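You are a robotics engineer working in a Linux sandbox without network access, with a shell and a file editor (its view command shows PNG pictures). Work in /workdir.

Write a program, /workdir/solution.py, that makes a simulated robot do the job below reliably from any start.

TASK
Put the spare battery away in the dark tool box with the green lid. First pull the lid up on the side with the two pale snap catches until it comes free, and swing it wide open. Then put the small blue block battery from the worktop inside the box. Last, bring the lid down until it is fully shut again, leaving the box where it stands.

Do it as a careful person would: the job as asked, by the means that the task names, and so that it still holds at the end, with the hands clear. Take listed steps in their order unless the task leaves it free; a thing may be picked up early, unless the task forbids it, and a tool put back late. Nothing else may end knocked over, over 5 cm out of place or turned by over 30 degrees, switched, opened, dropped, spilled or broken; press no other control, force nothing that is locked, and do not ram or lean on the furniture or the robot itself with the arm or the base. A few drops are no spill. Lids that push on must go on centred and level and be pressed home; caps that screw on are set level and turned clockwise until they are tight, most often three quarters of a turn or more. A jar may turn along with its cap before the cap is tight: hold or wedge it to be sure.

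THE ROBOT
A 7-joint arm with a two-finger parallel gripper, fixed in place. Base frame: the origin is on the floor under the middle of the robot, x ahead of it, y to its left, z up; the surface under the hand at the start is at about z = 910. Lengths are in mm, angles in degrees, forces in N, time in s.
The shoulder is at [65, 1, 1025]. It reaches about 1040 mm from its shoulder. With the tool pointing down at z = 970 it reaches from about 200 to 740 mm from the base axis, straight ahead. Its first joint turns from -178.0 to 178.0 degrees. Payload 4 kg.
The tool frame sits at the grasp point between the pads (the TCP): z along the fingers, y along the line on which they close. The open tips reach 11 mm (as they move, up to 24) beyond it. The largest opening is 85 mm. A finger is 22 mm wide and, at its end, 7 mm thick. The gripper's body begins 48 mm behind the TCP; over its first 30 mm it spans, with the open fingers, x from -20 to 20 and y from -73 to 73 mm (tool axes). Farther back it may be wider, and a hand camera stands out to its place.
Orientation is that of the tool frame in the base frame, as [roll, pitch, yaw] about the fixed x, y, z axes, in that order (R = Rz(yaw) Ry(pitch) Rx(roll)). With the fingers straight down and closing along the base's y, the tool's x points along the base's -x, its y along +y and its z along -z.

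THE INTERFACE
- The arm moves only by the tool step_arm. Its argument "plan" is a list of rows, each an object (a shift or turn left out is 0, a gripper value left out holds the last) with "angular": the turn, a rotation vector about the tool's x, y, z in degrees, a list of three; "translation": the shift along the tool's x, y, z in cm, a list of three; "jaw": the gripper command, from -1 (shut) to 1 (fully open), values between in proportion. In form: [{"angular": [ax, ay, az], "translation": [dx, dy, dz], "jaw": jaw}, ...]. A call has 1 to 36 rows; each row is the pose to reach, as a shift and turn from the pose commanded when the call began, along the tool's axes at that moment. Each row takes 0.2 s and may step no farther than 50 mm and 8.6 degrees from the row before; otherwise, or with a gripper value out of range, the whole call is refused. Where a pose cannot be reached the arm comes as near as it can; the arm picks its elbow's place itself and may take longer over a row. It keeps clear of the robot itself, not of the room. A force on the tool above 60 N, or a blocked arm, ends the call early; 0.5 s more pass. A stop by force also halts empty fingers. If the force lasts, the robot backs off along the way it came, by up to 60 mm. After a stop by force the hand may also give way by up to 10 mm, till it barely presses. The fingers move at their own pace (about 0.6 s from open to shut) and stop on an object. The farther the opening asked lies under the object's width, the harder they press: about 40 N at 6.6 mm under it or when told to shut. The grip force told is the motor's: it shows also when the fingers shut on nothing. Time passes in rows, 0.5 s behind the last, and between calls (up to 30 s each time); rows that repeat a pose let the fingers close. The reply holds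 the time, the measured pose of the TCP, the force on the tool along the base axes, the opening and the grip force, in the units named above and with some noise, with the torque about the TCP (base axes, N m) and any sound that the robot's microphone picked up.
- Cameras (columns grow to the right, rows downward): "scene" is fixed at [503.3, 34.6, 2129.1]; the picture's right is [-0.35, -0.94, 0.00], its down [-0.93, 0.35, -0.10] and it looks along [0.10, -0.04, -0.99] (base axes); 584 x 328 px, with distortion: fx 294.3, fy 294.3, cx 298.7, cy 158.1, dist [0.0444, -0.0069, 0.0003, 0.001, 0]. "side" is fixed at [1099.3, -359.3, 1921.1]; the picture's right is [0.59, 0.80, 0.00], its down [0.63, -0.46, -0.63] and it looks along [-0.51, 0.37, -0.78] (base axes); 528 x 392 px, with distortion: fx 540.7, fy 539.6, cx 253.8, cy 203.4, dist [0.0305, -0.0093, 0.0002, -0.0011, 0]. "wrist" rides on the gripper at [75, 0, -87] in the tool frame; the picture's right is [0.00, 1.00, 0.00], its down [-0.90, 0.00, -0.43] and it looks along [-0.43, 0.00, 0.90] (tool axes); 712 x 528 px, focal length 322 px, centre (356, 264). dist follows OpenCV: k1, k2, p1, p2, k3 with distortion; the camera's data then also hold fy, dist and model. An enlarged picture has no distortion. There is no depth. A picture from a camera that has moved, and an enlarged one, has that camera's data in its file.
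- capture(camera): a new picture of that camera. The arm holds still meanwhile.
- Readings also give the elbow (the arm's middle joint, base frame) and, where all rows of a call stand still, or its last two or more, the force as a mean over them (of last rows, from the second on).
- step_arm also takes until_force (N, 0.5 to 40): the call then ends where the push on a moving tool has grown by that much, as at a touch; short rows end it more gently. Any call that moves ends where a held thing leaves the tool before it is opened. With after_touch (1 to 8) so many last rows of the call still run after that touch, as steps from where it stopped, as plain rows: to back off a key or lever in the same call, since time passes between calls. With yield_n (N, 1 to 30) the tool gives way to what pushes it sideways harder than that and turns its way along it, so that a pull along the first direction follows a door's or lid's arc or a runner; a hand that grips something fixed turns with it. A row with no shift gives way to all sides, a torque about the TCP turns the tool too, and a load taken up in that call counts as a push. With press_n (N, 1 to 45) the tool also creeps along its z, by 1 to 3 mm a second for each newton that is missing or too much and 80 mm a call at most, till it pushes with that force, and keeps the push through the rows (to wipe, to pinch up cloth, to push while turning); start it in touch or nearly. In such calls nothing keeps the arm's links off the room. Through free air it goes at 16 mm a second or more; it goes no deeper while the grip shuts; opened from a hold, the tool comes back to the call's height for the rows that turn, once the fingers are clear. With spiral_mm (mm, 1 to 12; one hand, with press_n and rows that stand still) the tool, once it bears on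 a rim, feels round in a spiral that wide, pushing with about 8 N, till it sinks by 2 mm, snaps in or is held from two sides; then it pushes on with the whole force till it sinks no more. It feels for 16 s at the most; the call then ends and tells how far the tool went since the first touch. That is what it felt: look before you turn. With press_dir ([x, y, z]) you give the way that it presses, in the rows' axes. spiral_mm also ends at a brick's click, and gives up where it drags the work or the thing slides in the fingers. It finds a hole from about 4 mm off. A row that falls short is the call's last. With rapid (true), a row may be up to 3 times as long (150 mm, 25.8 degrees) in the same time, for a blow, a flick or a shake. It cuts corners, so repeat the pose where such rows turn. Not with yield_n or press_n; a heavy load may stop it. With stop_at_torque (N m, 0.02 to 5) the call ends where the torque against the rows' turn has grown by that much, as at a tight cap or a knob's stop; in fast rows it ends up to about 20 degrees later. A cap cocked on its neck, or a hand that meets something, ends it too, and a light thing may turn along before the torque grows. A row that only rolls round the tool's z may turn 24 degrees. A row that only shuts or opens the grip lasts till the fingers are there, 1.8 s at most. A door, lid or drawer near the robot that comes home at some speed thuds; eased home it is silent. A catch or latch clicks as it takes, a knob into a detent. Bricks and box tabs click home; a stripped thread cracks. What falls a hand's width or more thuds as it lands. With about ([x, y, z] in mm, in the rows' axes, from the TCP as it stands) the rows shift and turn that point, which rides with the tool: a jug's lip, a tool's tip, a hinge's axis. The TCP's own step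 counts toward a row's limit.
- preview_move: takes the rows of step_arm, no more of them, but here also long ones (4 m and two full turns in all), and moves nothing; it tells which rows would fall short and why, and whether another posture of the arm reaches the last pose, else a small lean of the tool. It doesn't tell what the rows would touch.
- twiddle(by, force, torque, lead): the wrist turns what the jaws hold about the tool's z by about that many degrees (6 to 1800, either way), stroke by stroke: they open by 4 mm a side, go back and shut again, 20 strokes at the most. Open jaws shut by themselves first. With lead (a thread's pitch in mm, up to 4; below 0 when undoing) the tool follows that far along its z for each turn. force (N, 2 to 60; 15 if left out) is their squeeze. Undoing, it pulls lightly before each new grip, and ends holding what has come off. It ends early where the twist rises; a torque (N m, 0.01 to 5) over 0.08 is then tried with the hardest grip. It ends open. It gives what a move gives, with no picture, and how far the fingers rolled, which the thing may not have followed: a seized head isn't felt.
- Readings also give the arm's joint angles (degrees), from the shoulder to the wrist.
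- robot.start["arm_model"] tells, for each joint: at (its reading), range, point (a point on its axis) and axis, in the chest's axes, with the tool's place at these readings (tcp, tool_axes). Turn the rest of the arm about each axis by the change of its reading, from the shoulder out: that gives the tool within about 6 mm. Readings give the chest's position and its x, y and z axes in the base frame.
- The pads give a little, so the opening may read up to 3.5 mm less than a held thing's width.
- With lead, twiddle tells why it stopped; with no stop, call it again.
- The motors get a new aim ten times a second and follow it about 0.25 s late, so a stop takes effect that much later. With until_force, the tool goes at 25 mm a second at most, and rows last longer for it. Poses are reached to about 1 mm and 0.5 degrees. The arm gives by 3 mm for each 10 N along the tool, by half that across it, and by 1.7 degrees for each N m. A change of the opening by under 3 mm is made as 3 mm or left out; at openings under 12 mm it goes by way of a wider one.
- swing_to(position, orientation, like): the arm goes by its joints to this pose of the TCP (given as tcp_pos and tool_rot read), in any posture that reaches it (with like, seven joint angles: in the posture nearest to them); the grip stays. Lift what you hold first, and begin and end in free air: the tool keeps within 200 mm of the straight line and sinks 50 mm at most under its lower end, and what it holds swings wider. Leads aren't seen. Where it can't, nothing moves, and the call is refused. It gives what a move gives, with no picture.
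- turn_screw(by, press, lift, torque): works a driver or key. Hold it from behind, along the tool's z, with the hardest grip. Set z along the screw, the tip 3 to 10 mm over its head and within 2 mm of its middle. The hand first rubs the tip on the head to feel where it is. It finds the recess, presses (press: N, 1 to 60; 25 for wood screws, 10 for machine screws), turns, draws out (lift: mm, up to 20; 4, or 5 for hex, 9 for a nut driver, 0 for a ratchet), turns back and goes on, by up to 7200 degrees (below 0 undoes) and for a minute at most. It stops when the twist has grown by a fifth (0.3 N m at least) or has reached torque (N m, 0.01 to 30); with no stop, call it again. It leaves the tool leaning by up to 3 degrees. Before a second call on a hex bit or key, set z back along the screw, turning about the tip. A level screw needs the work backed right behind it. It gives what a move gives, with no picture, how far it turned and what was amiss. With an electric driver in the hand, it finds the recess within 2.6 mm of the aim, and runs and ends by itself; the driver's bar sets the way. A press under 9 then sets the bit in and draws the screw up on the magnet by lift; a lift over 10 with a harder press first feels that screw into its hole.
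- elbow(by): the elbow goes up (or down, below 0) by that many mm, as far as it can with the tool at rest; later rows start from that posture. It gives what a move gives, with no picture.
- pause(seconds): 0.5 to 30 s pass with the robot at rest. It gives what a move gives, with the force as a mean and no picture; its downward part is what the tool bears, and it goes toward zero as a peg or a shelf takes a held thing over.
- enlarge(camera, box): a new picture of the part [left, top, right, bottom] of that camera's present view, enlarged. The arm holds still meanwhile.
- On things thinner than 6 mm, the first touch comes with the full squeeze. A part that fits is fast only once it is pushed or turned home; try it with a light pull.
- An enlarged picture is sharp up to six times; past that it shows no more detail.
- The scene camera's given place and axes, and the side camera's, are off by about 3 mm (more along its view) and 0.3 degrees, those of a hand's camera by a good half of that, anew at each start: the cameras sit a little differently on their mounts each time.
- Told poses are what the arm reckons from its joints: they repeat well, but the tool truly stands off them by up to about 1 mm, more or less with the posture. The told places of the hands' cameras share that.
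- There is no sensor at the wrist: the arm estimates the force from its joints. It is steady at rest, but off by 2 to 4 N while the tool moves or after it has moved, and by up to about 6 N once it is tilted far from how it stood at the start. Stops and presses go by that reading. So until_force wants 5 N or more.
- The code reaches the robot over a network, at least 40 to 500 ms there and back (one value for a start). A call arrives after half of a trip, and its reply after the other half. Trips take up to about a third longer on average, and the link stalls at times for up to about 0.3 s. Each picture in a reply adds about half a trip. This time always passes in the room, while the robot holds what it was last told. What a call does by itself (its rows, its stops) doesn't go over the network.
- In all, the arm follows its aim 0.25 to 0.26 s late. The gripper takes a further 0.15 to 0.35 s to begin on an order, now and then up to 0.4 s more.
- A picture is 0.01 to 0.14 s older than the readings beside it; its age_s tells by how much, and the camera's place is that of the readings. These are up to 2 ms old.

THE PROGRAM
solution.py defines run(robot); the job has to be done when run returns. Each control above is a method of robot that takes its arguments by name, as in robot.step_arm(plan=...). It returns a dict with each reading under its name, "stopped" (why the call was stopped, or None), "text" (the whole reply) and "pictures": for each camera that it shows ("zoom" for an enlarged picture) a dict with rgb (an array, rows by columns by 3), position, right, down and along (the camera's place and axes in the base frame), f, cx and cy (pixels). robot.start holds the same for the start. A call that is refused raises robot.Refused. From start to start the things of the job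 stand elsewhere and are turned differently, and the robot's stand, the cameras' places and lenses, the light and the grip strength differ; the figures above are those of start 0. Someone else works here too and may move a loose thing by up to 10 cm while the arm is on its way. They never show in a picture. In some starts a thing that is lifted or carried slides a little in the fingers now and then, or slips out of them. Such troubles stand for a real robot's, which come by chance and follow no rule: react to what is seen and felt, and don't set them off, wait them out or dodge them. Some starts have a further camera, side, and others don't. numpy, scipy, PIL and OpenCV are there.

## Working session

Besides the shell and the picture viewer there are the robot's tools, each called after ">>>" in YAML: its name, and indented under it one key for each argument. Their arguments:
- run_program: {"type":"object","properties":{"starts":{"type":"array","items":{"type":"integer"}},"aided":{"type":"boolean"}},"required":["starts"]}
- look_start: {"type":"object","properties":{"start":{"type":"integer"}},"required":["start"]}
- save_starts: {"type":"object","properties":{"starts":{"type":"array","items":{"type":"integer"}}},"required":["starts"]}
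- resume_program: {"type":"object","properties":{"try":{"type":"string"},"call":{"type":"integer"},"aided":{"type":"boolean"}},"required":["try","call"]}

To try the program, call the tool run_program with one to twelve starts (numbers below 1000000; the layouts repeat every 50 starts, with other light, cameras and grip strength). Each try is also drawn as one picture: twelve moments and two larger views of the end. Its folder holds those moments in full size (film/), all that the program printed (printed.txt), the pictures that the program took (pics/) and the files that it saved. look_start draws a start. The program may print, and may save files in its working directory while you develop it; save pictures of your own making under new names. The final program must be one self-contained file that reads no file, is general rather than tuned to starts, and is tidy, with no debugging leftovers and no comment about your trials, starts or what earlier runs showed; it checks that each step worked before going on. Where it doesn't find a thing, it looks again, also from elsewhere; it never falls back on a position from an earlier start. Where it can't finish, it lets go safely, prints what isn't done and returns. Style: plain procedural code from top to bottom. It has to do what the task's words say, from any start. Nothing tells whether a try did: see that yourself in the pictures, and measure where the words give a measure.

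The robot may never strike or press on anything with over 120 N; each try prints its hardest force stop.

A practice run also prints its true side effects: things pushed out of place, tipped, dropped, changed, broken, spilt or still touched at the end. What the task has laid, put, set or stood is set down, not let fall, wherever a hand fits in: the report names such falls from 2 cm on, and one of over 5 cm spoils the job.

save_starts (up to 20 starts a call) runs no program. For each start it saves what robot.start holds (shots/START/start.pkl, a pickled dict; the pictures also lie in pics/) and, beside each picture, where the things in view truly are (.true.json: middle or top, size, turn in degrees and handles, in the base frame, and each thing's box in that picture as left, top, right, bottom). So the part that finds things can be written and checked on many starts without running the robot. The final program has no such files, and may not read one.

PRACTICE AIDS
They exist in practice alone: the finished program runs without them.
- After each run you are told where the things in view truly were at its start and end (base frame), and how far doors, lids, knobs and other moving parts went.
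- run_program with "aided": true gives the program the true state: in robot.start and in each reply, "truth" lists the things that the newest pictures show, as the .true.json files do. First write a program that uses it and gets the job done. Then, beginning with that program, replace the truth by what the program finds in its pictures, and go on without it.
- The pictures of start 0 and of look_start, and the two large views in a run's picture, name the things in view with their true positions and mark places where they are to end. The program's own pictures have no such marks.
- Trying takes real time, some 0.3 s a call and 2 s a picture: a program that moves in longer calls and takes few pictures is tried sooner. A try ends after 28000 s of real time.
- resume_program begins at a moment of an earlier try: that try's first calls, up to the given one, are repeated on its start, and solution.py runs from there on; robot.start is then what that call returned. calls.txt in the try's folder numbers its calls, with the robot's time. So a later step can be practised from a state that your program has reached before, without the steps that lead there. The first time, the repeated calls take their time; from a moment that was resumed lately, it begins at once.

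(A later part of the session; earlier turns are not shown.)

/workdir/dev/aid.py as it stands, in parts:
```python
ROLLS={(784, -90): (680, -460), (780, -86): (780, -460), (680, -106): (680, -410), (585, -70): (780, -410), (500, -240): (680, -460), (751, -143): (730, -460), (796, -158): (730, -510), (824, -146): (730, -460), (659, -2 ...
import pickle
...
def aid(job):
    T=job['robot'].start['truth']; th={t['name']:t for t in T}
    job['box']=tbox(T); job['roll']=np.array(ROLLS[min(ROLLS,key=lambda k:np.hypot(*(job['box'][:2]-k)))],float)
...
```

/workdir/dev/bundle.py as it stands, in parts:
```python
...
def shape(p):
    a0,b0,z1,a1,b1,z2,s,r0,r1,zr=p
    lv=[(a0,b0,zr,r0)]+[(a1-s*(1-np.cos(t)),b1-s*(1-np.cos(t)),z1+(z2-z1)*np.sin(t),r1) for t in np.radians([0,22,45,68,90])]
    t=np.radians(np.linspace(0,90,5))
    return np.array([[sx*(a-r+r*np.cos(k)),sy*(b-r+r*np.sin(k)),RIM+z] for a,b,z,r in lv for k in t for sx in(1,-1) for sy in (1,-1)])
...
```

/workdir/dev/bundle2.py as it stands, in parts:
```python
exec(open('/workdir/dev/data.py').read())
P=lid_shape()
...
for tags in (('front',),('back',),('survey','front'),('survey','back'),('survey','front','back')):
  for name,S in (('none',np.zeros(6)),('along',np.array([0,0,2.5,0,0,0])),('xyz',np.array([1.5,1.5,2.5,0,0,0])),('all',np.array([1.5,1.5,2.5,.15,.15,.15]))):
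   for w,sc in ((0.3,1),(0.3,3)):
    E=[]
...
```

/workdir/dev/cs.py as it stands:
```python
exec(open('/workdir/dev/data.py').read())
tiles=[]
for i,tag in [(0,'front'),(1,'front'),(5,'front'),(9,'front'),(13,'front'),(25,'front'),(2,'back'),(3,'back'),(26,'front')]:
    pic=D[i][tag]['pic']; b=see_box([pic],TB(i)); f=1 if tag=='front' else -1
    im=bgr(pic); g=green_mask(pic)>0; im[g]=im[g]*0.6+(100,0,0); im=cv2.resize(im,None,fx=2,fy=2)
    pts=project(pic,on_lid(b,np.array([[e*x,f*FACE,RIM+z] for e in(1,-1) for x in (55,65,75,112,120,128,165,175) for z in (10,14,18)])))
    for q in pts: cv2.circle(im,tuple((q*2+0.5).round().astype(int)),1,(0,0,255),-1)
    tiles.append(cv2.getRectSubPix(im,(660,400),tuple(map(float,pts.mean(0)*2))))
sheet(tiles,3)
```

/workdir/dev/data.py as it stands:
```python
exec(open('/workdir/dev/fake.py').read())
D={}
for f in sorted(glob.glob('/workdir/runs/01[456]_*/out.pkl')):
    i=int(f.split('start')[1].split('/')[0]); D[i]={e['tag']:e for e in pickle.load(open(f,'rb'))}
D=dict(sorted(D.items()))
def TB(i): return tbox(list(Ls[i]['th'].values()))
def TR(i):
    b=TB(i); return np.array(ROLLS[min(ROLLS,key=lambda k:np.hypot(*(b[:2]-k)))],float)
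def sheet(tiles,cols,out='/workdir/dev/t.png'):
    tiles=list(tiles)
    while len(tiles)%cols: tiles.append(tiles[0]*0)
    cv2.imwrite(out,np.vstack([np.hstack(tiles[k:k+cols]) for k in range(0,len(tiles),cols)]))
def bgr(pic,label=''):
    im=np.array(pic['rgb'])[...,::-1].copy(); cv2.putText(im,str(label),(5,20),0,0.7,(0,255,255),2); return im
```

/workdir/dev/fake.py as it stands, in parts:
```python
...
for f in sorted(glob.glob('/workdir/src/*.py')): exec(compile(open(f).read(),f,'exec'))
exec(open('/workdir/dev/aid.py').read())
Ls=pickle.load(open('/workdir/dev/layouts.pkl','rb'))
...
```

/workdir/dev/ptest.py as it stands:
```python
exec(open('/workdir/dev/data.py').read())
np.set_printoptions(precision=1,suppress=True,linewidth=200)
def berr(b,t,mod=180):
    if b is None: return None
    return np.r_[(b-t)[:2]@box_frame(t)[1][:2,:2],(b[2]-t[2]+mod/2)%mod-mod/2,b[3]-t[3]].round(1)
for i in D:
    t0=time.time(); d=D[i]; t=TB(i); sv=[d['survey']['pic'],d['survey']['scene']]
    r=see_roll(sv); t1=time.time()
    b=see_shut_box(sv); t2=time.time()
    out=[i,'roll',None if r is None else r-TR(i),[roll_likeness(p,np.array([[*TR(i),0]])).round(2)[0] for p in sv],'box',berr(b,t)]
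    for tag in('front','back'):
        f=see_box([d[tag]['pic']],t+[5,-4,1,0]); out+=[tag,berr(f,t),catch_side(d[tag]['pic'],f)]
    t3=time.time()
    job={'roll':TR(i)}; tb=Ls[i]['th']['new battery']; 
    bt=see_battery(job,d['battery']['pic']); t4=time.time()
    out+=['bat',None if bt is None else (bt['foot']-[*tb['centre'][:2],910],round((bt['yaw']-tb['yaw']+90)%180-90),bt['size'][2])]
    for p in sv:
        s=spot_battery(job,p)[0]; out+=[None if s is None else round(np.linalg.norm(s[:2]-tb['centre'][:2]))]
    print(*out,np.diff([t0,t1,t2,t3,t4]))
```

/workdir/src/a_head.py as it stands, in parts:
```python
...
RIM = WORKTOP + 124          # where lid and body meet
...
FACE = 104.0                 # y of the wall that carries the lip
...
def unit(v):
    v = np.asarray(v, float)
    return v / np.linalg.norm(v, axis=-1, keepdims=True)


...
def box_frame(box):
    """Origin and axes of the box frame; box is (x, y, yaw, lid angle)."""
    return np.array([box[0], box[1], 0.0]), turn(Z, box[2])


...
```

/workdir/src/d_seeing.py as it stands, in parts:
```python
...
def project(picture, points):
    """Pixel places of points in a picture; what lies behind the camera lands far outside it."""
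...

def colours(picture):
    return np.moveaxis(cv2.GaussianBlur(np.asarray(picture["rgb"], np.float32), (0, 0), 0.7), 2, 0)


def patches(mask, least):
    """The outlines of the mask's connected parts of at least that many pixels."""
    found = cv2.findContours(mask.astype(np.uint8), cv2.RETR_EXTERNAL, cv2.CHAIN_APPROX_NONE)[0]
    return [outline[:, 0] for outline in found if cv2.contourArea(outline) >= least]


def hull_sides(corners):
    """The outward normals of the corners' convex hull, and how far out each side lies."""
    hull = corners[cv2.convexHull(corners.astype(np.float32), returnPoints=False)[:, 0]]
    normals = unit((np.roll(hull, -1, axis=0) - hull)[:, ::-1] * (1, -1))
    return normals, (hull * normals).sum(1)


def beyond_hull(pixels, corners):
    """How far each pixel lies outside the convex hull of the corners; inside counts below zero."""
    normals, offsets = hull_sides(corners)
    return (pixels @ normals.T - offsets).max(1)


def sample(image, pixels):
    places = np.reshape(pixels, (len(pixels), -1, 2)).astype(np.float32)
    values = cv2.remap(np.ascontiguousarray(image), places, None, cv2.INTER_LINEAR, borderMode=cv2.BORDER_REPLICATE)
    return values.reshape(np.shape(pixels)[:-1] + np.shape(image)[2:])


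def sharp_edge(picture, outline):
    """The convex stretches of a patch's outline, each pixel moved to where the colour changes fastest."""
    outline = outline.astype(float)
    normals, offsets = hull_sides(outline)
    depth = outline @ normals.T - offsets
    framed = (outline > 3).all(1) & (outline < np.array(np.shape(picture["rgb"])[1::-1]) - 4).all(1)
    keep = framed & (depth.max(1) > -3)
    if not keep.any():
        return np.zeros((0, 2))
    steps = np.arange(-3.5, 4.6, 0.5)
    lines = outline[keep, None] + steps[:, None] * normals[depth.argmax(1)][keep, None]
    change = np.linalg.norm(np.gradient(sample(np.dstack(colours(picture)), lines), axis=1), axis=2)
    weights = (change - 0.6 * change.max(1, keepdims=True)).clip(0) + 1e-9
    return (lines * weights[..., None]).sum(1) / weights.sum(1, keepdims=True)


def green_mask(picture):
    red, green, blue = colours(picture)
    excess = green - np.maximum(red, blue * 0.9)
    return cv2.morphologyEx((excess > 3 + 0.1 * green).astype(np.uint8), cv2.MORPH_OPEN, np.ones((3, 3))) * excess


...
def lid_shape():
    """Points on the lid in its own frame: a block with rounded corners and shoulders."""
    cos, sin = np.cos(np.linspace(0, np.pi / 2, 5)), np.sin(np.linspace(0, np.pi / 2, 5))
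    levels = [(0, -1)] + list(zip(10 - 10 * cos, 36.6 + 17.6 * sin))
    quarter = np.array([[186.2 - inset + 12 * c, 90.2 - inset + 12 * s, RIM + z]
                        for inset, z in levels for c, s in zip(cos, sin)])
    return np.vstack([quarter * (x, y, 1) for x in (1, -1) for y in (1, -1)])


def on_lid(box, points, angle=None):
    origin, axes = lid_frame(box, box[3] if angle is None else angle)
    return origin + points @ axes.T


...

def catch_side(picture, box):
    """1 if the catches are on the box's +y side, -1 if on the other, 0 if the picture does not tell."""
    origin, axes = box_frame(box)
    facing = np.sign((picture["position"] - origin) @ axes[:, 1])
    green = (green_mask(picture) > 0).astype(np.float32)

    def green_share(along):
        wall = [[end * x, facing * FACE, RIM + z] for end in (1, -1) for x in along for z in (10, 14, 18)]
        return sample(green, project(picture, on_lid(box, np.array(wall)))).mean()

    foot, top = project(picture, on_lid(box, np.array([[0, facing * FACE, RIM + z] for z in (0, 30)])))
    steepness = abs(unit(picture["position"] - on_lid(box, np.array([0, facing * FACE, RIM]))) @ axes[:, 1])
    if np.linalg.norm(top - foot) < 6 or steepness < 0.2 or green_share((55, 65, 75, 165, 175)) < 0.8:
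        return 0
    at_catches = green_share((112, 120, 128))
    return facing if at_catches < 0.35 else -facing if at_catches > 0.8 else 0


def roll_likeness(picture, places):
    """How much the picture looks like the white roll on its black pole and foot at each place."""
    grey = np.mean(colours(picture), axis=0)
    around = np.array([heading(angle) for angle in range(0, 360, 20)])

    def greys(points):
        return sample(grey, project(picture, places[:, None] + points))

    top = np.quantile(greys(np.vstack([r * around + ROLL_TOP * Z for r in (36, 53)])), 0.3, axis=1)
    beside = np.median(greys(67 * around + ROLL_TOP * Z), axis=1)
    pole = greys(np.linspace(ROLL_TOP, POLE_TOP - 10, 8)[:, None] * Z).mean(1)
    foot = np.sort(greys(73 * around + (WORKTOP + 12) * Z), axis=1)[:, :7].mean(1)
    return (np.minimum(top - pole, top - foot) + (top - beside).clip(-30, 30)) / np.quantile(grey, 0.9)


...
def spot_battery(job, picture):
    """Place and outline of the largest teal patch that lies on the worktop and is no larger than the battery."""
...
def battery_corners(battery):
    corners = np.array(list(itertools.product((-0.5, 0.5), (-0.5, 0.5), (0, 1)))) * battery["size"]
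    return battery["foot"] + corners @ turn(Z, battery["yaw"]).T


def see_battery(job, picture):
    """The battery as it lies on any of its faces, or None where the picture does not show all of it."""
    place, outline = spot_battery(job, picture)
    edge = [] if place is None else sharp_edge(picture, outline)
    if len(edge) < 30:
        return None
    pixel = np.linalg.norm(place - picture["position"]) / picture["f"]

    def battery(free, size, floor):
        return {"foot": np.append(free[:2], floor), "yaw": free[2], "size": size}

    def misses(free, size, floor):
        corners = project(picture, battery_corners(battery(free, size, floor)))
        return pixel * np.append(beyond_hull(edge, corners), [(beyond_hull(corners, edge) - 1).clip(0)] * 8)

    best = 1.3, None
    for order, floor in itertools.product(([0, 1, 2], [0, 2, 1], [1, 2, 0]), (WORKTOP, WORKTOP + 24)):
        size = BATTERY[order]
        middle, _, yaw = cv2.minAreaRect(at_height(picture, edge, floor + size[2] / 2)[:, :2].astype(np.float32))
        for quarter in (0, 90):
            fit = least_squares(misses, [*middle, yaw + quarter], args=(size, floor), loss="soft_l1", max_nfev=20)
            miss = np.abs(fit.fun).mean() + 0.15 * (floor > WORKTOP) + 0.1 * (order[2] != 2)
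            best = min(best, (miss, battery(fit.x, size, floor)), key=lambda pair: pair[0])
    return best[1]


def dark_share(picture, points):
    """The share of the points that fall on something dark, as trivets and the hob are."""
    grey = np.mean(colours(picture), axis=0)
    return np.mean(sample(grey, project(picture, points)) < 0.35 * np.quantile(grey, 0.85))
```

View /workdir/dev/t.png

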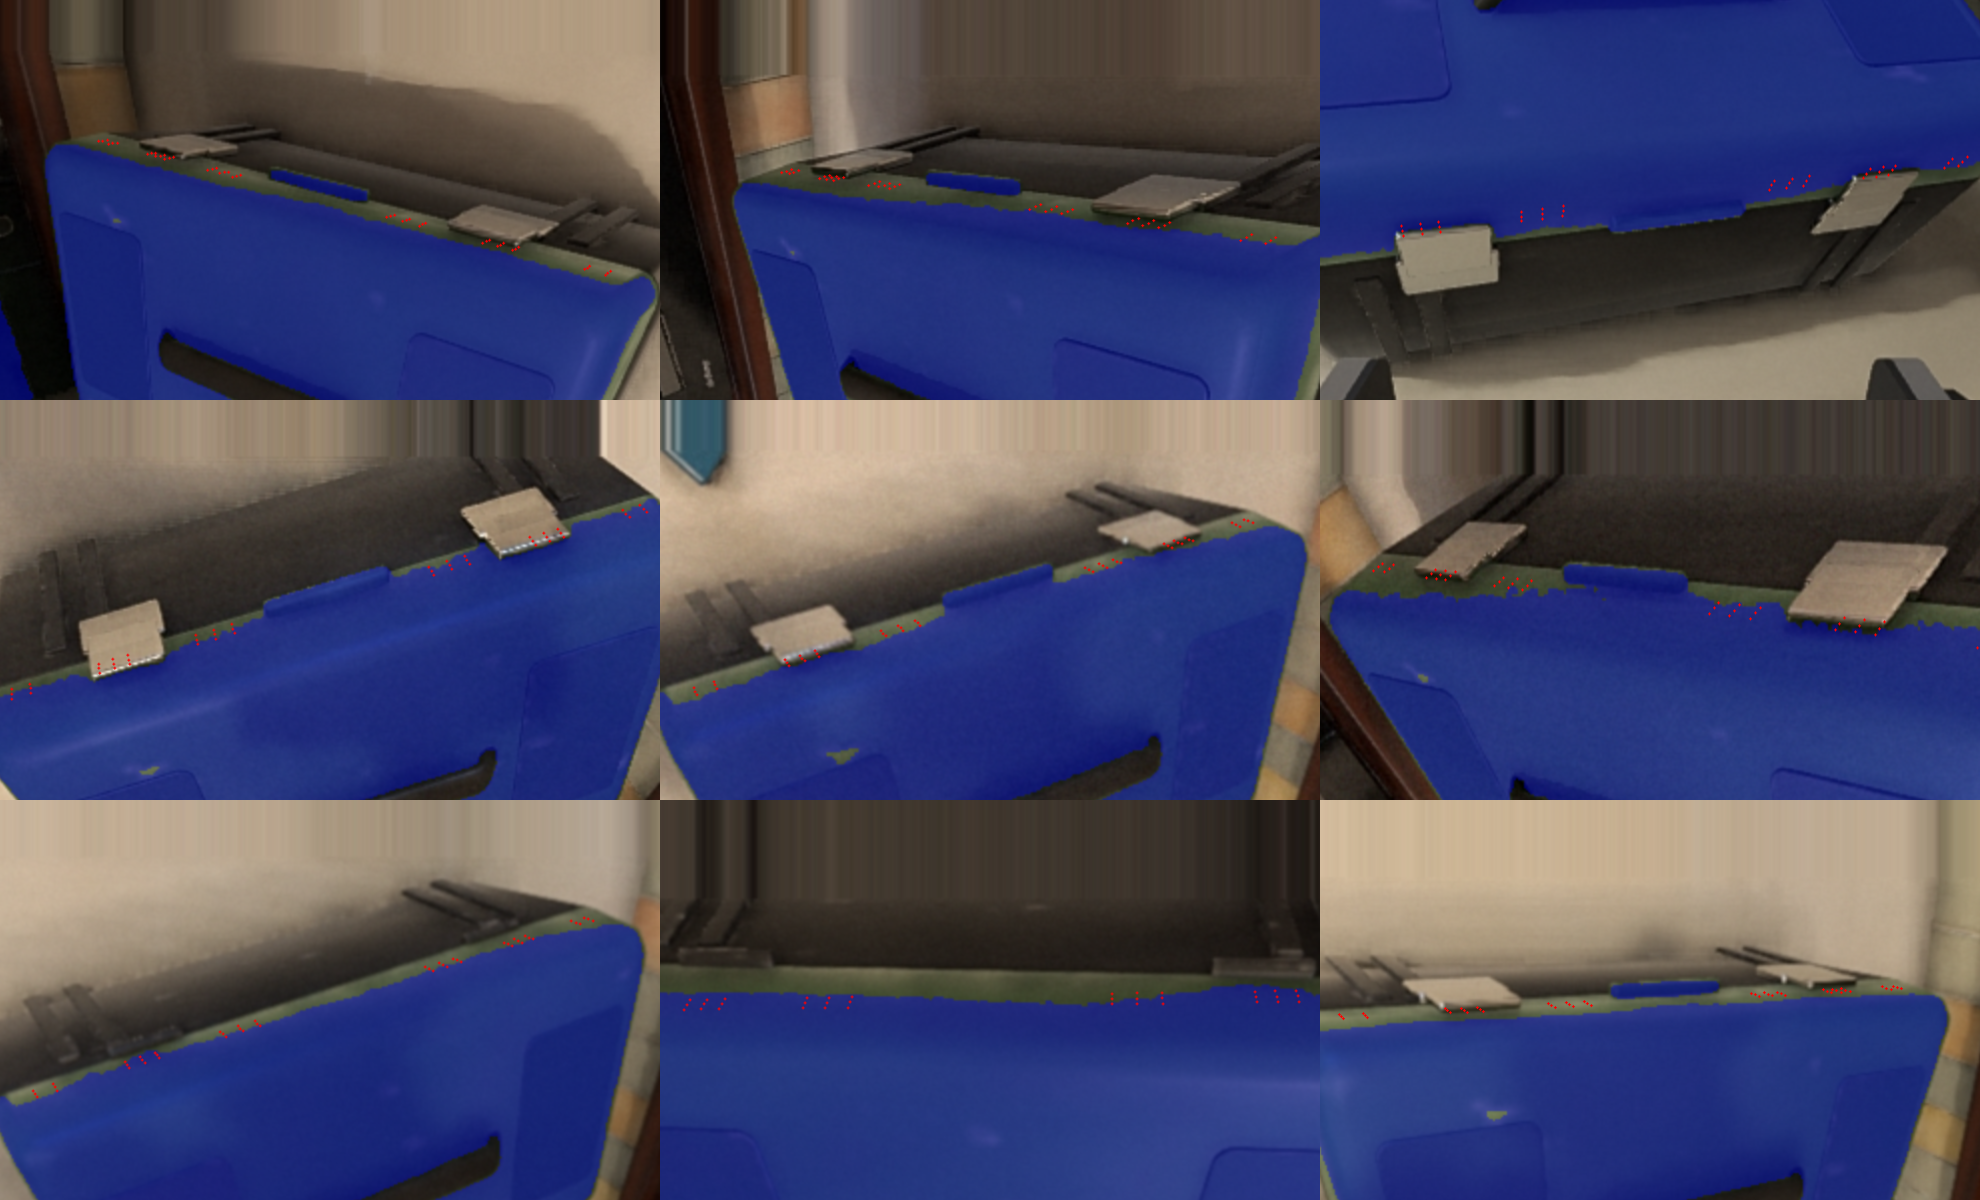

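```bash
cd /workdir && python3 - <<'EOF'
s=open('src/d_seeing.py').read()
a=s.index('def colours'); b=s.index('def patches')
s=s[:a]+'''def colours(picture):
    """The picture, smoothed, and scaled so that the pale worktop is 1 in each colour."""
    rgb = cv2.GaussianBlur(np.asarray(picture["rgb"], np.float32), (0, 0), 0.7)
    some = rgb[::4, ::4].reshape(-1, 3)
    pale = some[(some[:, 1] < 1.12 * some[:, 0]) & (some[:, 0] < 1.35 * some[:, 1]) & (some.max(1) < 252)]
    if len(pale) < 100:
        return rgb / 180
    return rgb / np.median(pale[pale.sum(1) >= np.quantile(pale.sum(1), 0.75)], axis=0).clip(60)


'''+s[b:]
s=s.replace("np.dstack(colours(picture))","colours(picture)")
s=s.replace("np.mean(colours(picture), axis=0)","colours(picture).mean(2)")
s=s.replace('''    red, green, blue = colours(picture)
    excess = green - np.maximum(red, blue * 0.9)
    return cv2.morphologyEx((excess > 3 + 0.1 * green)''','''    red, green, blue = cv2.split(colours(picture))
    excess = green - np.maximum(red, blue)
    return cv2.morphologyEx((excess > 0.022 + 0.07 * green)''')
a=s.index('def catch_side'); b=s.index('def roll_likeness')
s=s[:a]+'''def catch_side(picture, box):
    """1 if the catches are on the box's +y side, -1 if on the other, 0 if the picture does not tell."""
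    origin, axes = box_frame(box)
    eye = (picture["position"] - origin) @ axes
    facing, grey, contrasts = np.sign(eye[1]), colours(picture).mean(2), []
    for end in (1, -1):
        wall = np.array([[[end * x, facing * (FACE + 4), RIM + z] for x in along for z in (-10, -6, -2, 2, 6)]
                         for along in ((110, 120, 130), (55, 65, 75))])
        pixels = project(picture, on_lid(box, wall))
        if facing * unit(eye - wall[0, 7])[1] > 0.17 and unhidden(picture, pixels).all():
            catch, beside = np.median(sample(grey, pixels), axis=1)
            contrasts.append(catch / beside)
    print("CONTRAST", np.round(contrasts, 2).tolist(), round(facing * unit(eye - (0, facing * FACE, RIM))[1], 2), end=" ")
    if len(contrasts) < 2:
        return 0
    return facing if min(contrasts) > 1.3 else -facing if max(contrasts) < 1.15 else 0


'''+s[b:]
s=s.replace('''def patches(''','''def unhidden(picture, pixels):
    """Which pixels lie in the part of the hand's picture that the fingers never cover."""
    height, width = np.shape(picture["rgb"])[:2]
    return ((pixels > 2) & (pixels < (width - 3, 0.55 * height))).all(-1)


def patches(''')
s=s.replace("/ np.quantile(grey, 0.9)","").replace("(top - beside).clip(-30, 30)) ","(top - beside).clip(-0.15, 0.15)").replace("return (np.minimum(top - pole","return np.minimum(top - pole")
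s=s.replace("< 0.35 * np.quantile(grey, 0.85))","< 0.35)")
s=s.replace('''    red, green, blue = colours(picture)
    teal = (blue - red > 8 + 0.15 * blue) & (green - red > 3 + 0.08 * blue) & (blue > green - 3)''','''    red, green, blue = cv2.split(colours(picture))
    teal = (blue - red > 0.05 + 0.33 * blue) & (green - red > 0.02 + 0.15 * blue) & (blue > green)''')
s=s.replace('''    edge = [] if place is None else sharp_edge(picture, outline)
    if len(edge) < 30:
        return None
''','''    if place is None or len(outline) < 40:
        return None
    edge = outline[beyond_hull(outline, outline) > -1.5]
''')
s=s.replace("np.append(beyond_hull(edge, corners), [","np.append(beyond_hull(edge, corners) + 0.5, [").replace("(beyond_hull(corners, edge) - 1).clip(0)","(beyond_hull(corners, edge) - 1.5).clip(0)")
s=s.replace("    return best[1]\n","    print('MISS', round(best[0], 2), end=' ')\n    return best[1]\n")
s=s.replace("hull = corners[cv2.convexHull(corners.astype(np.float32), returnPoints=False)[:, 0]]","hull = np.array(corners, float)[cv2.convexHull(np.array(corners, np.float32), returnPoints=False)[:, 0]]")
open('src/d_seeing.py','w').write(s)
EOF
python3 dev/cs.py; python3 dev/bundle.py | head -6
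```

```text
[198.2 102.5  37.3 197.4 101.9  54.   10.1  12.1  15.    1. ] 208.3164781051802 [-0.09, -0.58, 2.7, -0.03, -0.02, 0.02] [1.04, 1.27, 2.7, 0.13, 0.14, 0.11]
[198.6 102.9  38.8 196.9 101.5  53.8   9.1  13.1  14.5   1.3] 192.6774898455755 [-0.01, -0.74, 2.5, -0.03, -0.01, 0.01] [1.04, 1.26, 2.67, 0.13, 0.14, 0.11]
[198.9 103.   39.1 196.7 101.4  53.8   8.8  13.3  14.2   1.1] 185.25009775145844 [-0.03, -0.8, 2.25, -0.02, -0.01, 0.01] [1.04, 1.24, 2.62, 0.13, 0.14, 0.11]
[199.  103.1  39.1 196.7 101.4  53.8   8.7  13.4  14.    1. ] 180.14595836932244 [-0.03, -0.82, 2.02, -0.01, -0.0, 0.01] [1.06, 1.21, 2.57, 0.12, 0.14, 0.11]
[199.1 103.1  38.9 196.7 101.5  53.8   8.7  13.4  13.8   0.8] 176.48957332785199 [-0.03, -0.82, 1.82, -0.01, -0.0, 0.01] [1.08, 1.19, 2.54, 0.12, 0.14, 0.11]
[199.2 103.2  38.9 196.8 101.5  53.8   8.8  13.4  13.8   0.7] 173.67867234393884 [-0.03, -0.81, 1.64, -0.01, -0.0, 0.01] [1.09, 1.18, 2.51, 0.12, 0.14, 0.11]
```

View /workdir/dev/t.png

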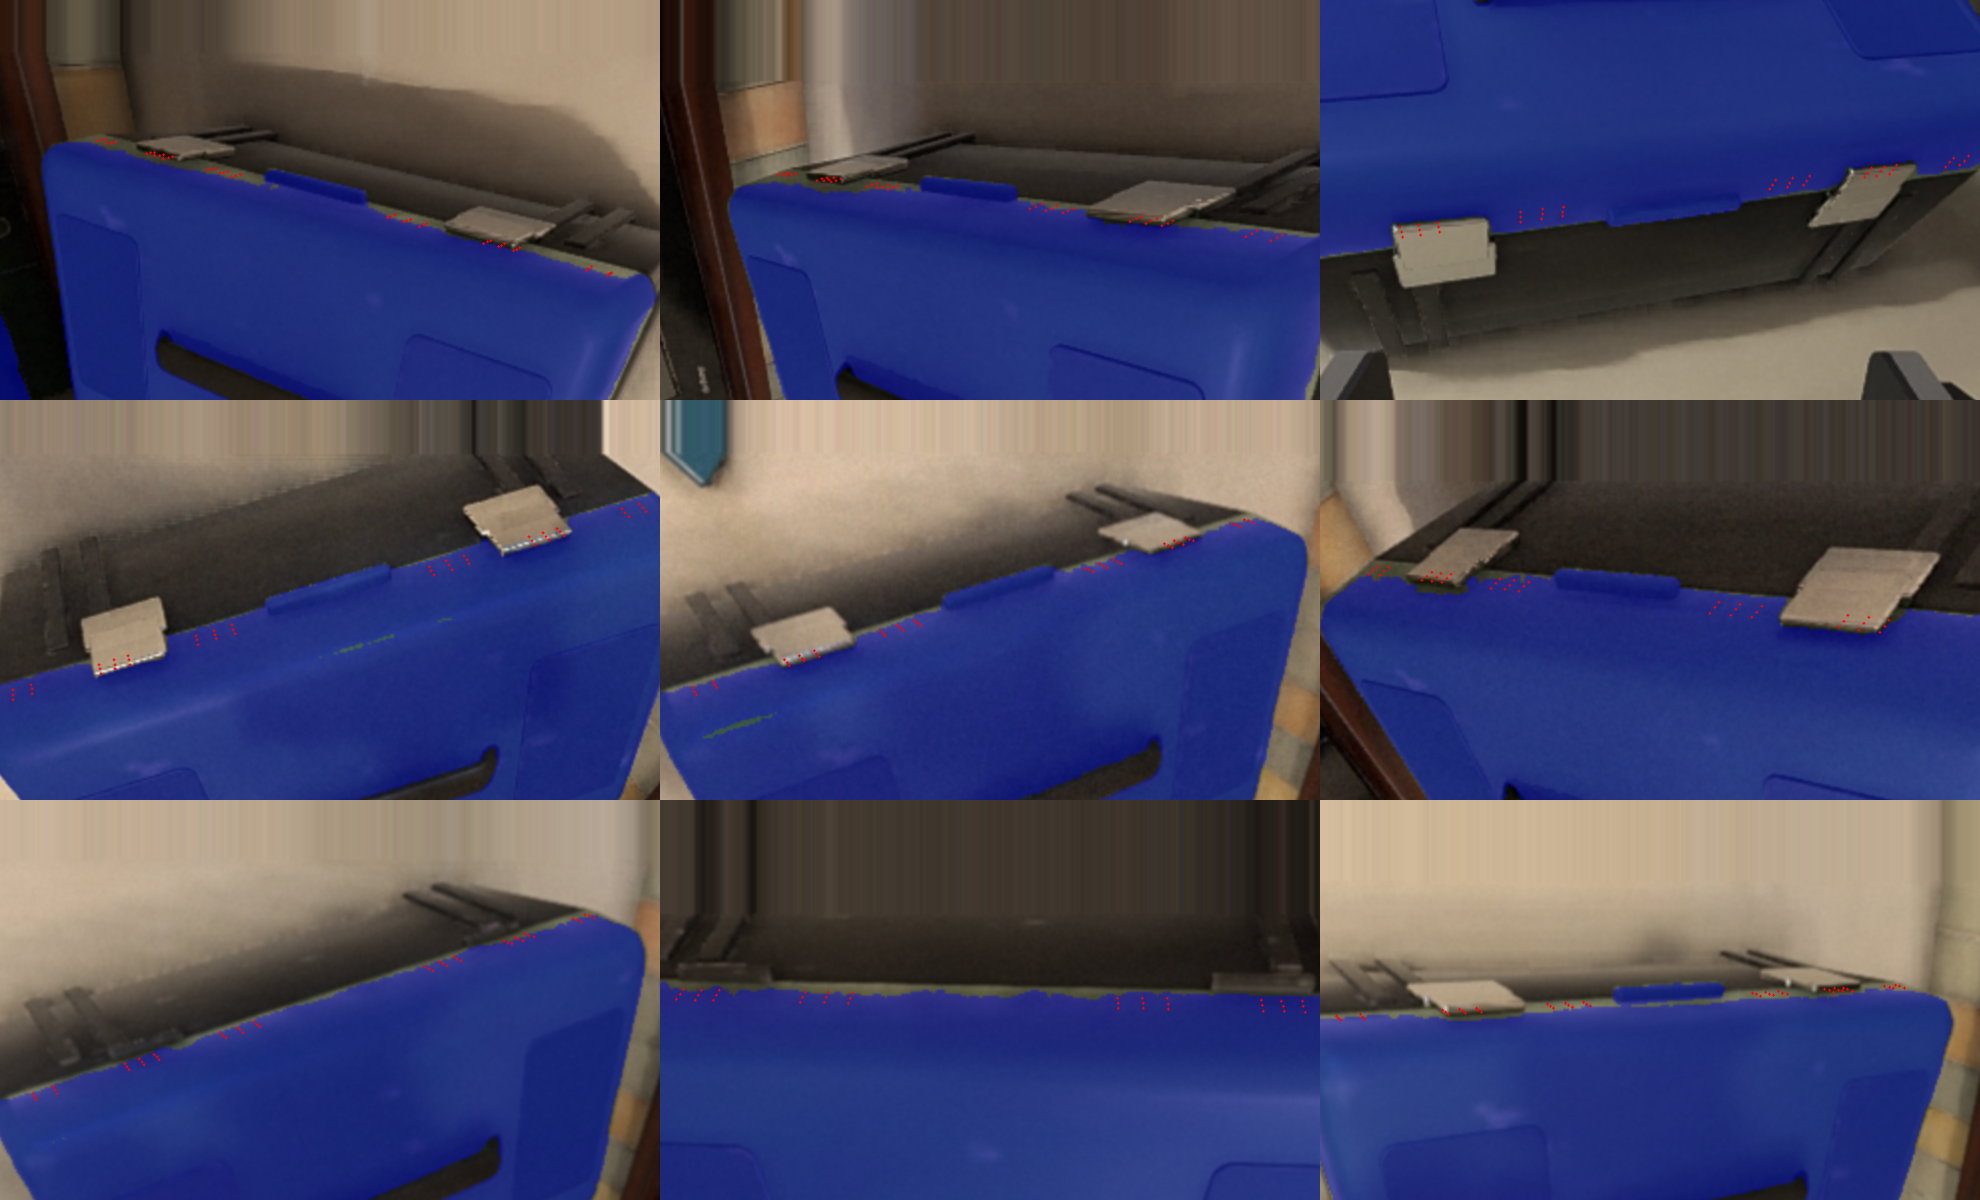

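```bash
cd /workdir && sed -i 's/^p=np.array(\[197,101.*\]); M/p=np.array([199.7,103.7,39,197,101.6,54.3,9,13.5,13.5,0]); M/' dev/bundle.py && for th in "0.022 + 0.07" "0.015 + 0.05" "0.012 + 0.04"; do sed -i -E "s/excess > [0-9.]+ \+ [0-9.]+/excess > $th/" src/d_seeing.py; echo $th; python3 dev/bundle.py | sed -n '6p'; done
```

```text
0.022 + 0.07
[199.7 103.7  37.8 197.7 102.   53.8   9.   13.2  13.8   0.1] 160.35456516605635 [-0.02, -0.42, -0.03, -0.0, 0.01, 0.01] [1.13, 1.2, 2.44, 0.11, 0.13, 0.11]
0.015 + 0.05
[199.8 103.8  37.9 197.7 102.   53.7   8.8  13.5  13.7   0.3] 166.45604438124548 [-0.02, -0.41, 0.02, -0.01, 0.01, 0.0] [1.11, 1.22, 2.44, 0.11, 0.13, 0.12]
0.012 + 0.04
[199.8 103.8  38.  197.7 101.9  53.8   9.   13.6  13.7   0.4] 169.70280028406987 [-0.01, -0.41, 0.04, -0.01, 0.01, 0.0] [1.11, 1.22, 2.45, 0.11, 0.13, 0.12]
```

```bash
cd /workdir && sed -i -E "s/excess > [0-9.]+ \+ [0-9.]+/excess > 0.022 + 0.07/" src/d_seeing.py && python3 - <<'EOF'
s=open('src/d_seeing.py').read()
s=s.replace("[(0, -1)] + list(zip(10 - 10 * cos, 36.6 + 17.6 * sin))","[(0, 0)] + list(zip(11 - 9 * cos, 38 + 16 * sin))")
s=s.replace("186.2 - inset + 12 * c, 90.2 - inset + 12 * s","186.3 - inset + 13.5 * c, 90.3 - inset + 13.5 * s")
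open('src/d_seeing.py','w').write(s)
s=open('dev/ptest.py').read()
s=s.replace("out+=[tag,berr(f,t),catch_side(d[tag]['pic'],f)]","out+=[tag,berr(f,t),catch_side(d[tag]['pic'],f)]")
s=s.replace(",[roll_likeness(p,np.array([[*TR(i),0]])).round(2)[0] for p in sv]","").replace(",np.diff([t0,t1,t2,t3,t4])","")
open('dev/ptest.py','w').write(s)
s=open('dev/aid.py').read()
s=s.replace("(500, -240): (680, -460)","(500, -240): (730, -460)")
open('dev/aid.py','w').write(s)
EOF
python3 dev/ptest.py 2>&1 | sed 's/np.float[0-9]*//g; s/array//g; s/CONTRAST//g; s/  */ /g'; sed -i "s/for name,S in (('none',np.zeros(6)),('along',np.array(\[0,0,2.5,0,0,0\])),/for name,S in (('none',np.zeros(6)),/; s/,('all',np.array(\[1.5,1.5,2.5,.15,.15,.15\])))/)/; s/((0.3,1),(0.3,3))/((0.3,1),)/" dev/bundle2.py; python3 dev/bundle2.py
```

```text
 [3.0799999237060547] 0.2 [] 0.12 MISS 0.69 0 roll [-2. 4.] box [ 3.3 2.2 -0.1 0. ] front [ 2.2 -2. 0. 0. ] 0 back [ 0.2 3.9 -0. 0. ] 0 bat (([-2.5, -3.6, 0. ]), 0, (17.0)) None 4
 [2.759999990463257] 0.2 [1.0700000524520874, 1.090000033378601] 0.52 MISS 0.92 1 roll [0. 8.] box [-0. -0.9 0.3 0. ] front [0.4 1.5 0.1 0. ] 0 back [ 1. -1. 0.3 0. ] 1.0 bat (([0.7, 0.7, 0. ]), 0, (17.0)) None 7
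 [] 0.01 [1.2699999809265137, 1.1299999952316284] 0.33 MISS 1.09 2 roll [-4. 10.] box [-0. 0.3 -0.1 0. ] front [-0.3 -0.2 -0.2 0. ] 0 back [-1.8 0.9 -0.1 0. ] 0 bat (([-1. , -2.3, 0. ]), -1, (26.0)) 2 2
 [] 0.14 [1.100000023841858, 1.6100000143051147] 0.42 MISS 0.86 3 roll [6. 8.] box [-1.2 2.7 0. 0. ] front [ 0.9 1.4 -0.1 0. ] 0 back [2.4 1. 0. 0. ] 0 bat (([2. , 1.2, 0. ]), 2, (26.0)) None 10
 [2.0799999237060547, 2.109999895095825] 0.52 [] 0.08 MISS 0.66 4 roll [-8. 6.] box [-1. 1.7 -0.3 0. ] front [-1. -0.7 -0.2 0. ] 1.0 back [-1.6 -2.5 -0.2 0. ] 0 bat (([ 1.8, -1.4, 0. ]), 0, (26.0)) 1 1
 [4.289999961853027, 4.139999866485596] 0.5 [0.6700000166893005] 0.16 MISS 0.83 5 roll [8. 2.] box [ 0.3 1.6 -0. 0. ] front [ 2.4 -1.5 0.6 0. ] 1.0 back [ 1.6 -1.6 0. 0. ] 0 bat (([ 0.5, -0.1, 0. ]), -1, (17.0)) 3 4
 [2.630000114440918] 0.15 [0.8600000143051147, 1.1299999952316284] 0.46 MISS 1.28 6 roll [-6. 8.] box [-3.1 -3.9 -0.2 0. ] front [ 0.4 -2.4 -0.2 0. ] 0 back [ 0.5 -3.6 -0.4 0. ] 1.0 bat (([-1.4, -2.8, 0. ]), 0, (17.0)) 6 7
 [3.0299999713897705, 3.5] 0.58 [] 0.07 MISS 1.14 7 roll [-12. -2.] box [-5. 0.8 0.7 0. ] front [-2.2 -2.6 -0.7 0. ] 1.0 back [-2.4 -1.9 -0.6 0. ] 0 bat (([-2.5, -0.7, 0. ]), 0, (26.0)) 3 8
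 [2.5199999809265137] 0.18 [1.0099999904632568, 1.059999942779541] 0.32 MISS 1.0 8 roll [4. 0.] box [-0.4 -1.9 0. 0. ] front [-0.9 -1.8 -0.2 0. ] 0 back [ 1.5 -1.3 0.1 0. ] 1.0 bat (([-1.2, 2.7, 0. ]), 0, (26.0)) 4 7
 [2.9700000286102295, 3.940000057220459] 0.51 [2.3299999237060547, 3.1500000953674316] 0.26 MISS 1.15 9 roll [-8. 6.] box [ 1.7 0. -0. 0. ] front [-0.2 1.4 -0. 0. ] 1.0 back [ 0.7 0.2 -0. 0. ] 1.0 bat (([-1.8, 1.1, 0. ]), 1, (17.0)) 2 None
 [1.350000023841858, 2.5899999141693115] 0.52 [] -0.14 MISS 1.3 10 roll [-10. 0.] box [-2.5 2.7 0.3 0. ] front [-1.8 3.8 0.4 0. ] 1.0 back [-2.4 1.8 0.2 0. ] 0 bat None None None
 [3.069999933242798, 3.799999952316284] 0.29 [0.8100000023841858, 1.1399999856948853] 0.3 MISS 1.1 11 roll [2. 6.] box [ 0.4 0.4 -0.1 0. ] front [-0.1 1. 0.2 0. ] 1.0 back [-1.5 2. 0. 0. ] 1.0 bat (([-0.4, 1.6, 0. ]), 0, (17.0)) 2 3
 [] 0.15 [1.090000033378601, 1.2000000476837158] 0.33 MISS 1.21 12 roll [-6. 4.] box [ 1.9 3.2 -0.1 0. ] front [ 1.6 -0.4 0.1 0. ] 0 back [-2.5 2.8 -0.1 0. ] 0 bat (([-1.5, -1.1, 0. ]), 0, (26.0)) 3 1
 [3.2100000381469727, 3.4600000381469727] 0.33 [] 0.02 MISS 1.05 13 roll [-2. 10.] box [-1.4 3.2 -0.1 0. ] front [-1.9 -3.1 -0.1 0. ] 1.0 back [2.2 2.7 0. 0. ] 0 bat (([-2.7, 2.8, 0. ]), 1, (26.0)) 4 6
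 [] -0.11 [0.800000011920929, 1.090000033378601] 0.55 MISS 0.89 14 roll [ 0. -8.] box [-0.5 -1.2 0.2 0. ] front [-0.8 -0.6 0. 0. ] 0 back [-0.5 0.5 -0. 0. ] 1.0 bat (([1.4, 0.9, 0. ]), 0, (17.0)) None None
 [] 0.08 [1.0700000524520874, 0.9100000262260437] 0.21 MISS 0.91 15 roll [-6. 6.] box [-3.3 -1.2 -0.2 0. ] front [-3.5 0.1 0.1 0. ] 0 back [-1.1 -1.9 -0.1 0. ] 1.0 bat (([2.6, 1.4, 0. ]), 0, (26.0)) 6 9
 [] 0.12 [0.7900000214576721, 1.2100000381469727] 0.4 MISS 1.3 16 roll [-2. 12.] box [0.6 2.9 0.3 0. ] front [1.3 1.4 0.3 0. ] 0 back [1.6 2.7 0.4 0. ] 0 bat None None 7
 [2.8299999237060547, 3.7200000286102295] 0.56 [2.4200000762939453, 3.319999933242798] 0.41 MISS 1.3 17 roll [0. 0.] box [ 0.3 -2.9 0.1 0. ] front [ 3.1 -3.4 0.1 0. ] 1.0 back [ 3.4 -5.2 0.1 0. ] 1.0 bat None 8 6
 [1.059999942779541, 1.0] 0.23 [1.0399999618530273, 1.0800000429153442] 0.5 MISS 1.16 18 roll [0. 0.] box [3.2 3.3 0. 0. ] front [1.9 3.1 0. 0. ] 1.0 back [0.5 0.8 0.1 0. ] 1.0 bat (([ 0.6, -1.4, 0. ]), -1, (26.0)) 4 8
 [2.5799999237060547, 1.940000057220459] 0.25 [1.0700000524520874, 1.149999976158142] 0.23 MISS 1.09 19 roll [-2. 4.] box [2.2 1. 0.2 0. ] front [-2. -0.4 0.2 0. ] 1.0 back [-3.2 4.2 -0. 0. ] 0 bat (([-0.1, 2.9, 0. ]), 0, (17.0)) None 5
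 [1.0, 1.0499999523162842] 0.25 [0.8399999737739563, 1.1799999475479126] 0.51 MISS 1.15 20 roll [-2. 4.] box [-2. -2.4 -0.2 0. ] front [-2.7 -2.4 0. 0. ] 1.0 back [ 4.1 -4. -0.1 0. ] 0 bat (([-1.6, 2. , 0. ]), 0, (26.0)) 5 2
 [2.6600000858306885] 0.2 [0.8500000238418579, 1.1100000143051147] 0.38 MISS 0.98 21 roll [-6. 0.] box [0.8 1. 0.1 0. ] front [-2.2 4.7 0.1 0. ] 0 back [-0.4 -4.1 0.2 0. ] 1.0 bat (([1.8, 4.1, 0. ]), 4, (26.0)) None 2
 [1.0299999713897705, 1.0199999809265137] 0.21 [1.0, 1.0499999523162842] 0.56 MISS 1.26 22 roll [2. 2.] box [-3.4 -2.6 -0.1 0. ] front [-2.1 -0.9 -0.2 0. ] 1.0 back [-0.9 -2.7 -0.2 0. ] 1.0 bat (([2.9, 3.5, 0. ]), -1, (26.0)) 6 3
 [3.0399999618530273, 4.010000228881836] 0.32 [0.8600000143051147, 1.149999976158142] 0.28 MISS 1.3 23 roll [-10. 4.] box [-2.6 0.6 0.1 0. ] front [ 0.5 -3.8 0.2 0. ] 1.0 back [-2.2 0.5 0.2 0. ] 1.0 bat None 4 3
 [2.8399999141693115, 2.7699999809265137] 0.21 [1.149999976158142, 1.0199999809265137] 0.37 MISS 0.92 24 roll [-2. 4.] box [ 3.1 -3.9 0.1 0. ] front [ 0. -2.1 -0. 0. ] 1.0 back [ 3.5 -1.3 -0.1 0. ] 0 bat (([-0.6, 3.2, 0. ]), 1, (26.0)) 4 3
 [3.6700000762939453, 4.059999942779541] 0.4 [1.1299999952316284, 1.0099999904632568] 0.27 MISS 1.24 25 roll [ 0. 10.] box [ 2.3 -1.3 -0.1 0. ] front [ 0.2 -0.3 -0.3 0. ] 1.0 back [-0.3 1.3 -0.2 0. ] 1.0 bat (([0.4, 1.8, 0. ]), 4, (26.0)) 2 7
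 [2.940000057220459] 0.18 [0.8899999856948853, 1.0] 0.45 MISS 1.3 26 roll [-8. 6.] box [-0.6 -0.9 0. 0. ] front [-0.2 1.3 0.1 0. ] 0 back [-2.4 -1.2 0.1 0. ] 1.0 bat None None 6
 [3.0, 3.9600000381469727] 0.22 [0.800000011920929, 1.090000033378601] 0.37 MISS 1.08 27 roll [-2. 10.] box [ 1.9 -1.1 -0. 0. ] front [ 2.8 -3.1 -0.1 0. ] 1.0 back [ 1.4 0.1 -0.1 0. ] 1.0 bat (([ 2.1, -2.9, 0. ]), 0, (17.0)) 4 9
 [] -0.03 [1.3300000429153442, 0.8700000047683716] 0.5 MISS 1.26 28 roll [-10. 8.] box [-1.2 1.4 -0. 0. ] front [-0.9 2.4 0.1 0. ] 0 back [-1.6 2.8 -0. 0. ] 0 bat (([ 0.3, -1.8, 0. ]), -1, (17.0)) None 5
 [1.2400000095367432, 1.149999976158142] 0.25 [0.9800000190734863, 1.0700000524520874] 0.5 MISS 0.95 29 roll [-10. 6.] box [0.3 0.7 0.3 0. ] front [1.4 1.8 0.2 0. ] 0 back [-0.2 -0.8 0. 0. ] 1.0 bat (([ 1. , -1.1, 0. ]), 0, (17.0)) None 4
('front',) none 0.3 1 [-0.1 -0.3  0. ] [1.7 2.2 0.2] [3.5 4.7 0.7]
('front',) xyz 0.3 1 [ 0.  -0.1 -0. ] [1.5 2.2 0.2] [3.2 4.9 0.8]
('back',) none 0.3 1 [-0.  -0.2 -0. ] [2.  2.4 0.2] [4.1 5.2 0.6]
('back',) xyz 0.3 1 [-0. -0. -0.] [1.8 2.4 0.2] [4.1 5.2 0.6]
('survey', 'front') none 0.3 1 [-0.1  0.1  0. ] [1.7 2.1 0.2] [3.6 4.  0.6]
('survey', 'front') xyz 0.3 1 [ 0.1  0.1 -0. ] [1.5 1.6 0.2] [3.2 2.8 0.6]
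('survey', 'back') none 0.3 1 [-0.2 -0.   0. ] [1.6 2.3 0.2] [3.3 4.  0.5]
('survey', 'back') xyz 0.3 1 [ 0.  -0.1 -0. ] [1.6 1.5 0.2] [3.8 3.  0.5]
('survey', 'front', 'back') none 0.3 1 [-0.   0.2 -0. ] [1.5 2.1 0.2] [3.  3.8 0.6]
('survey', 'front', 'back') xyz 0.3 1 [-0.  -0.1 -0. ] [1.3 1.4 0.2] [3.  3.5 0.6]
```

```bash
cd /workdir && cat > dev/bat.py <<'EOF'
exec(open('/workdir/dev/data.py').read())
tiles=[]
for i in list(D)[:15]:
    tb=Ls[i]['th']['new battery']; c=np.array(tb['centre']); pic=D[i]['battery']['pic']; job={'roll':TR(i)}
    im=cv2.resize(bgr(pic),None,fx=4,fy=4,interpolation=cv2.INTER_CUBIC)
    o=spot_battery(job,pic)[1]
    for q in o: cv2.circle(im,tuple((q*4+2).astype(int)),1,(0,255,255),-1)
    b=see_battery(job,pic)
    if b:
        for q in project(pic,battery_corners(b)): cv2.circle(im,tuple((q*4+2).astype(int)),3,(0,0,255),-1)
    im=cv2.getRectSubPix(im,(380,380),tuple(map(float,project(pic,c)*4))); cv2.putText(im,f"{i} {b and b['size'][2]}",(5,20),0,0.6,(0,0,255),2); tiles.append(im)
sheet(tiles,5)
EOF
python3 dev/bat.py
```

```text
MISS 0.69 MISS 0.92 MISS 1.09 MISS 0.86 MISS 0.66 MISS 0.83 MISS 1.28 MISS 1.14 MISS 1.0 MISS 1.15 MISS 1.3 MISS 1.1 MISS 1.21 MISS 1.05 MISS 0.89 
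```

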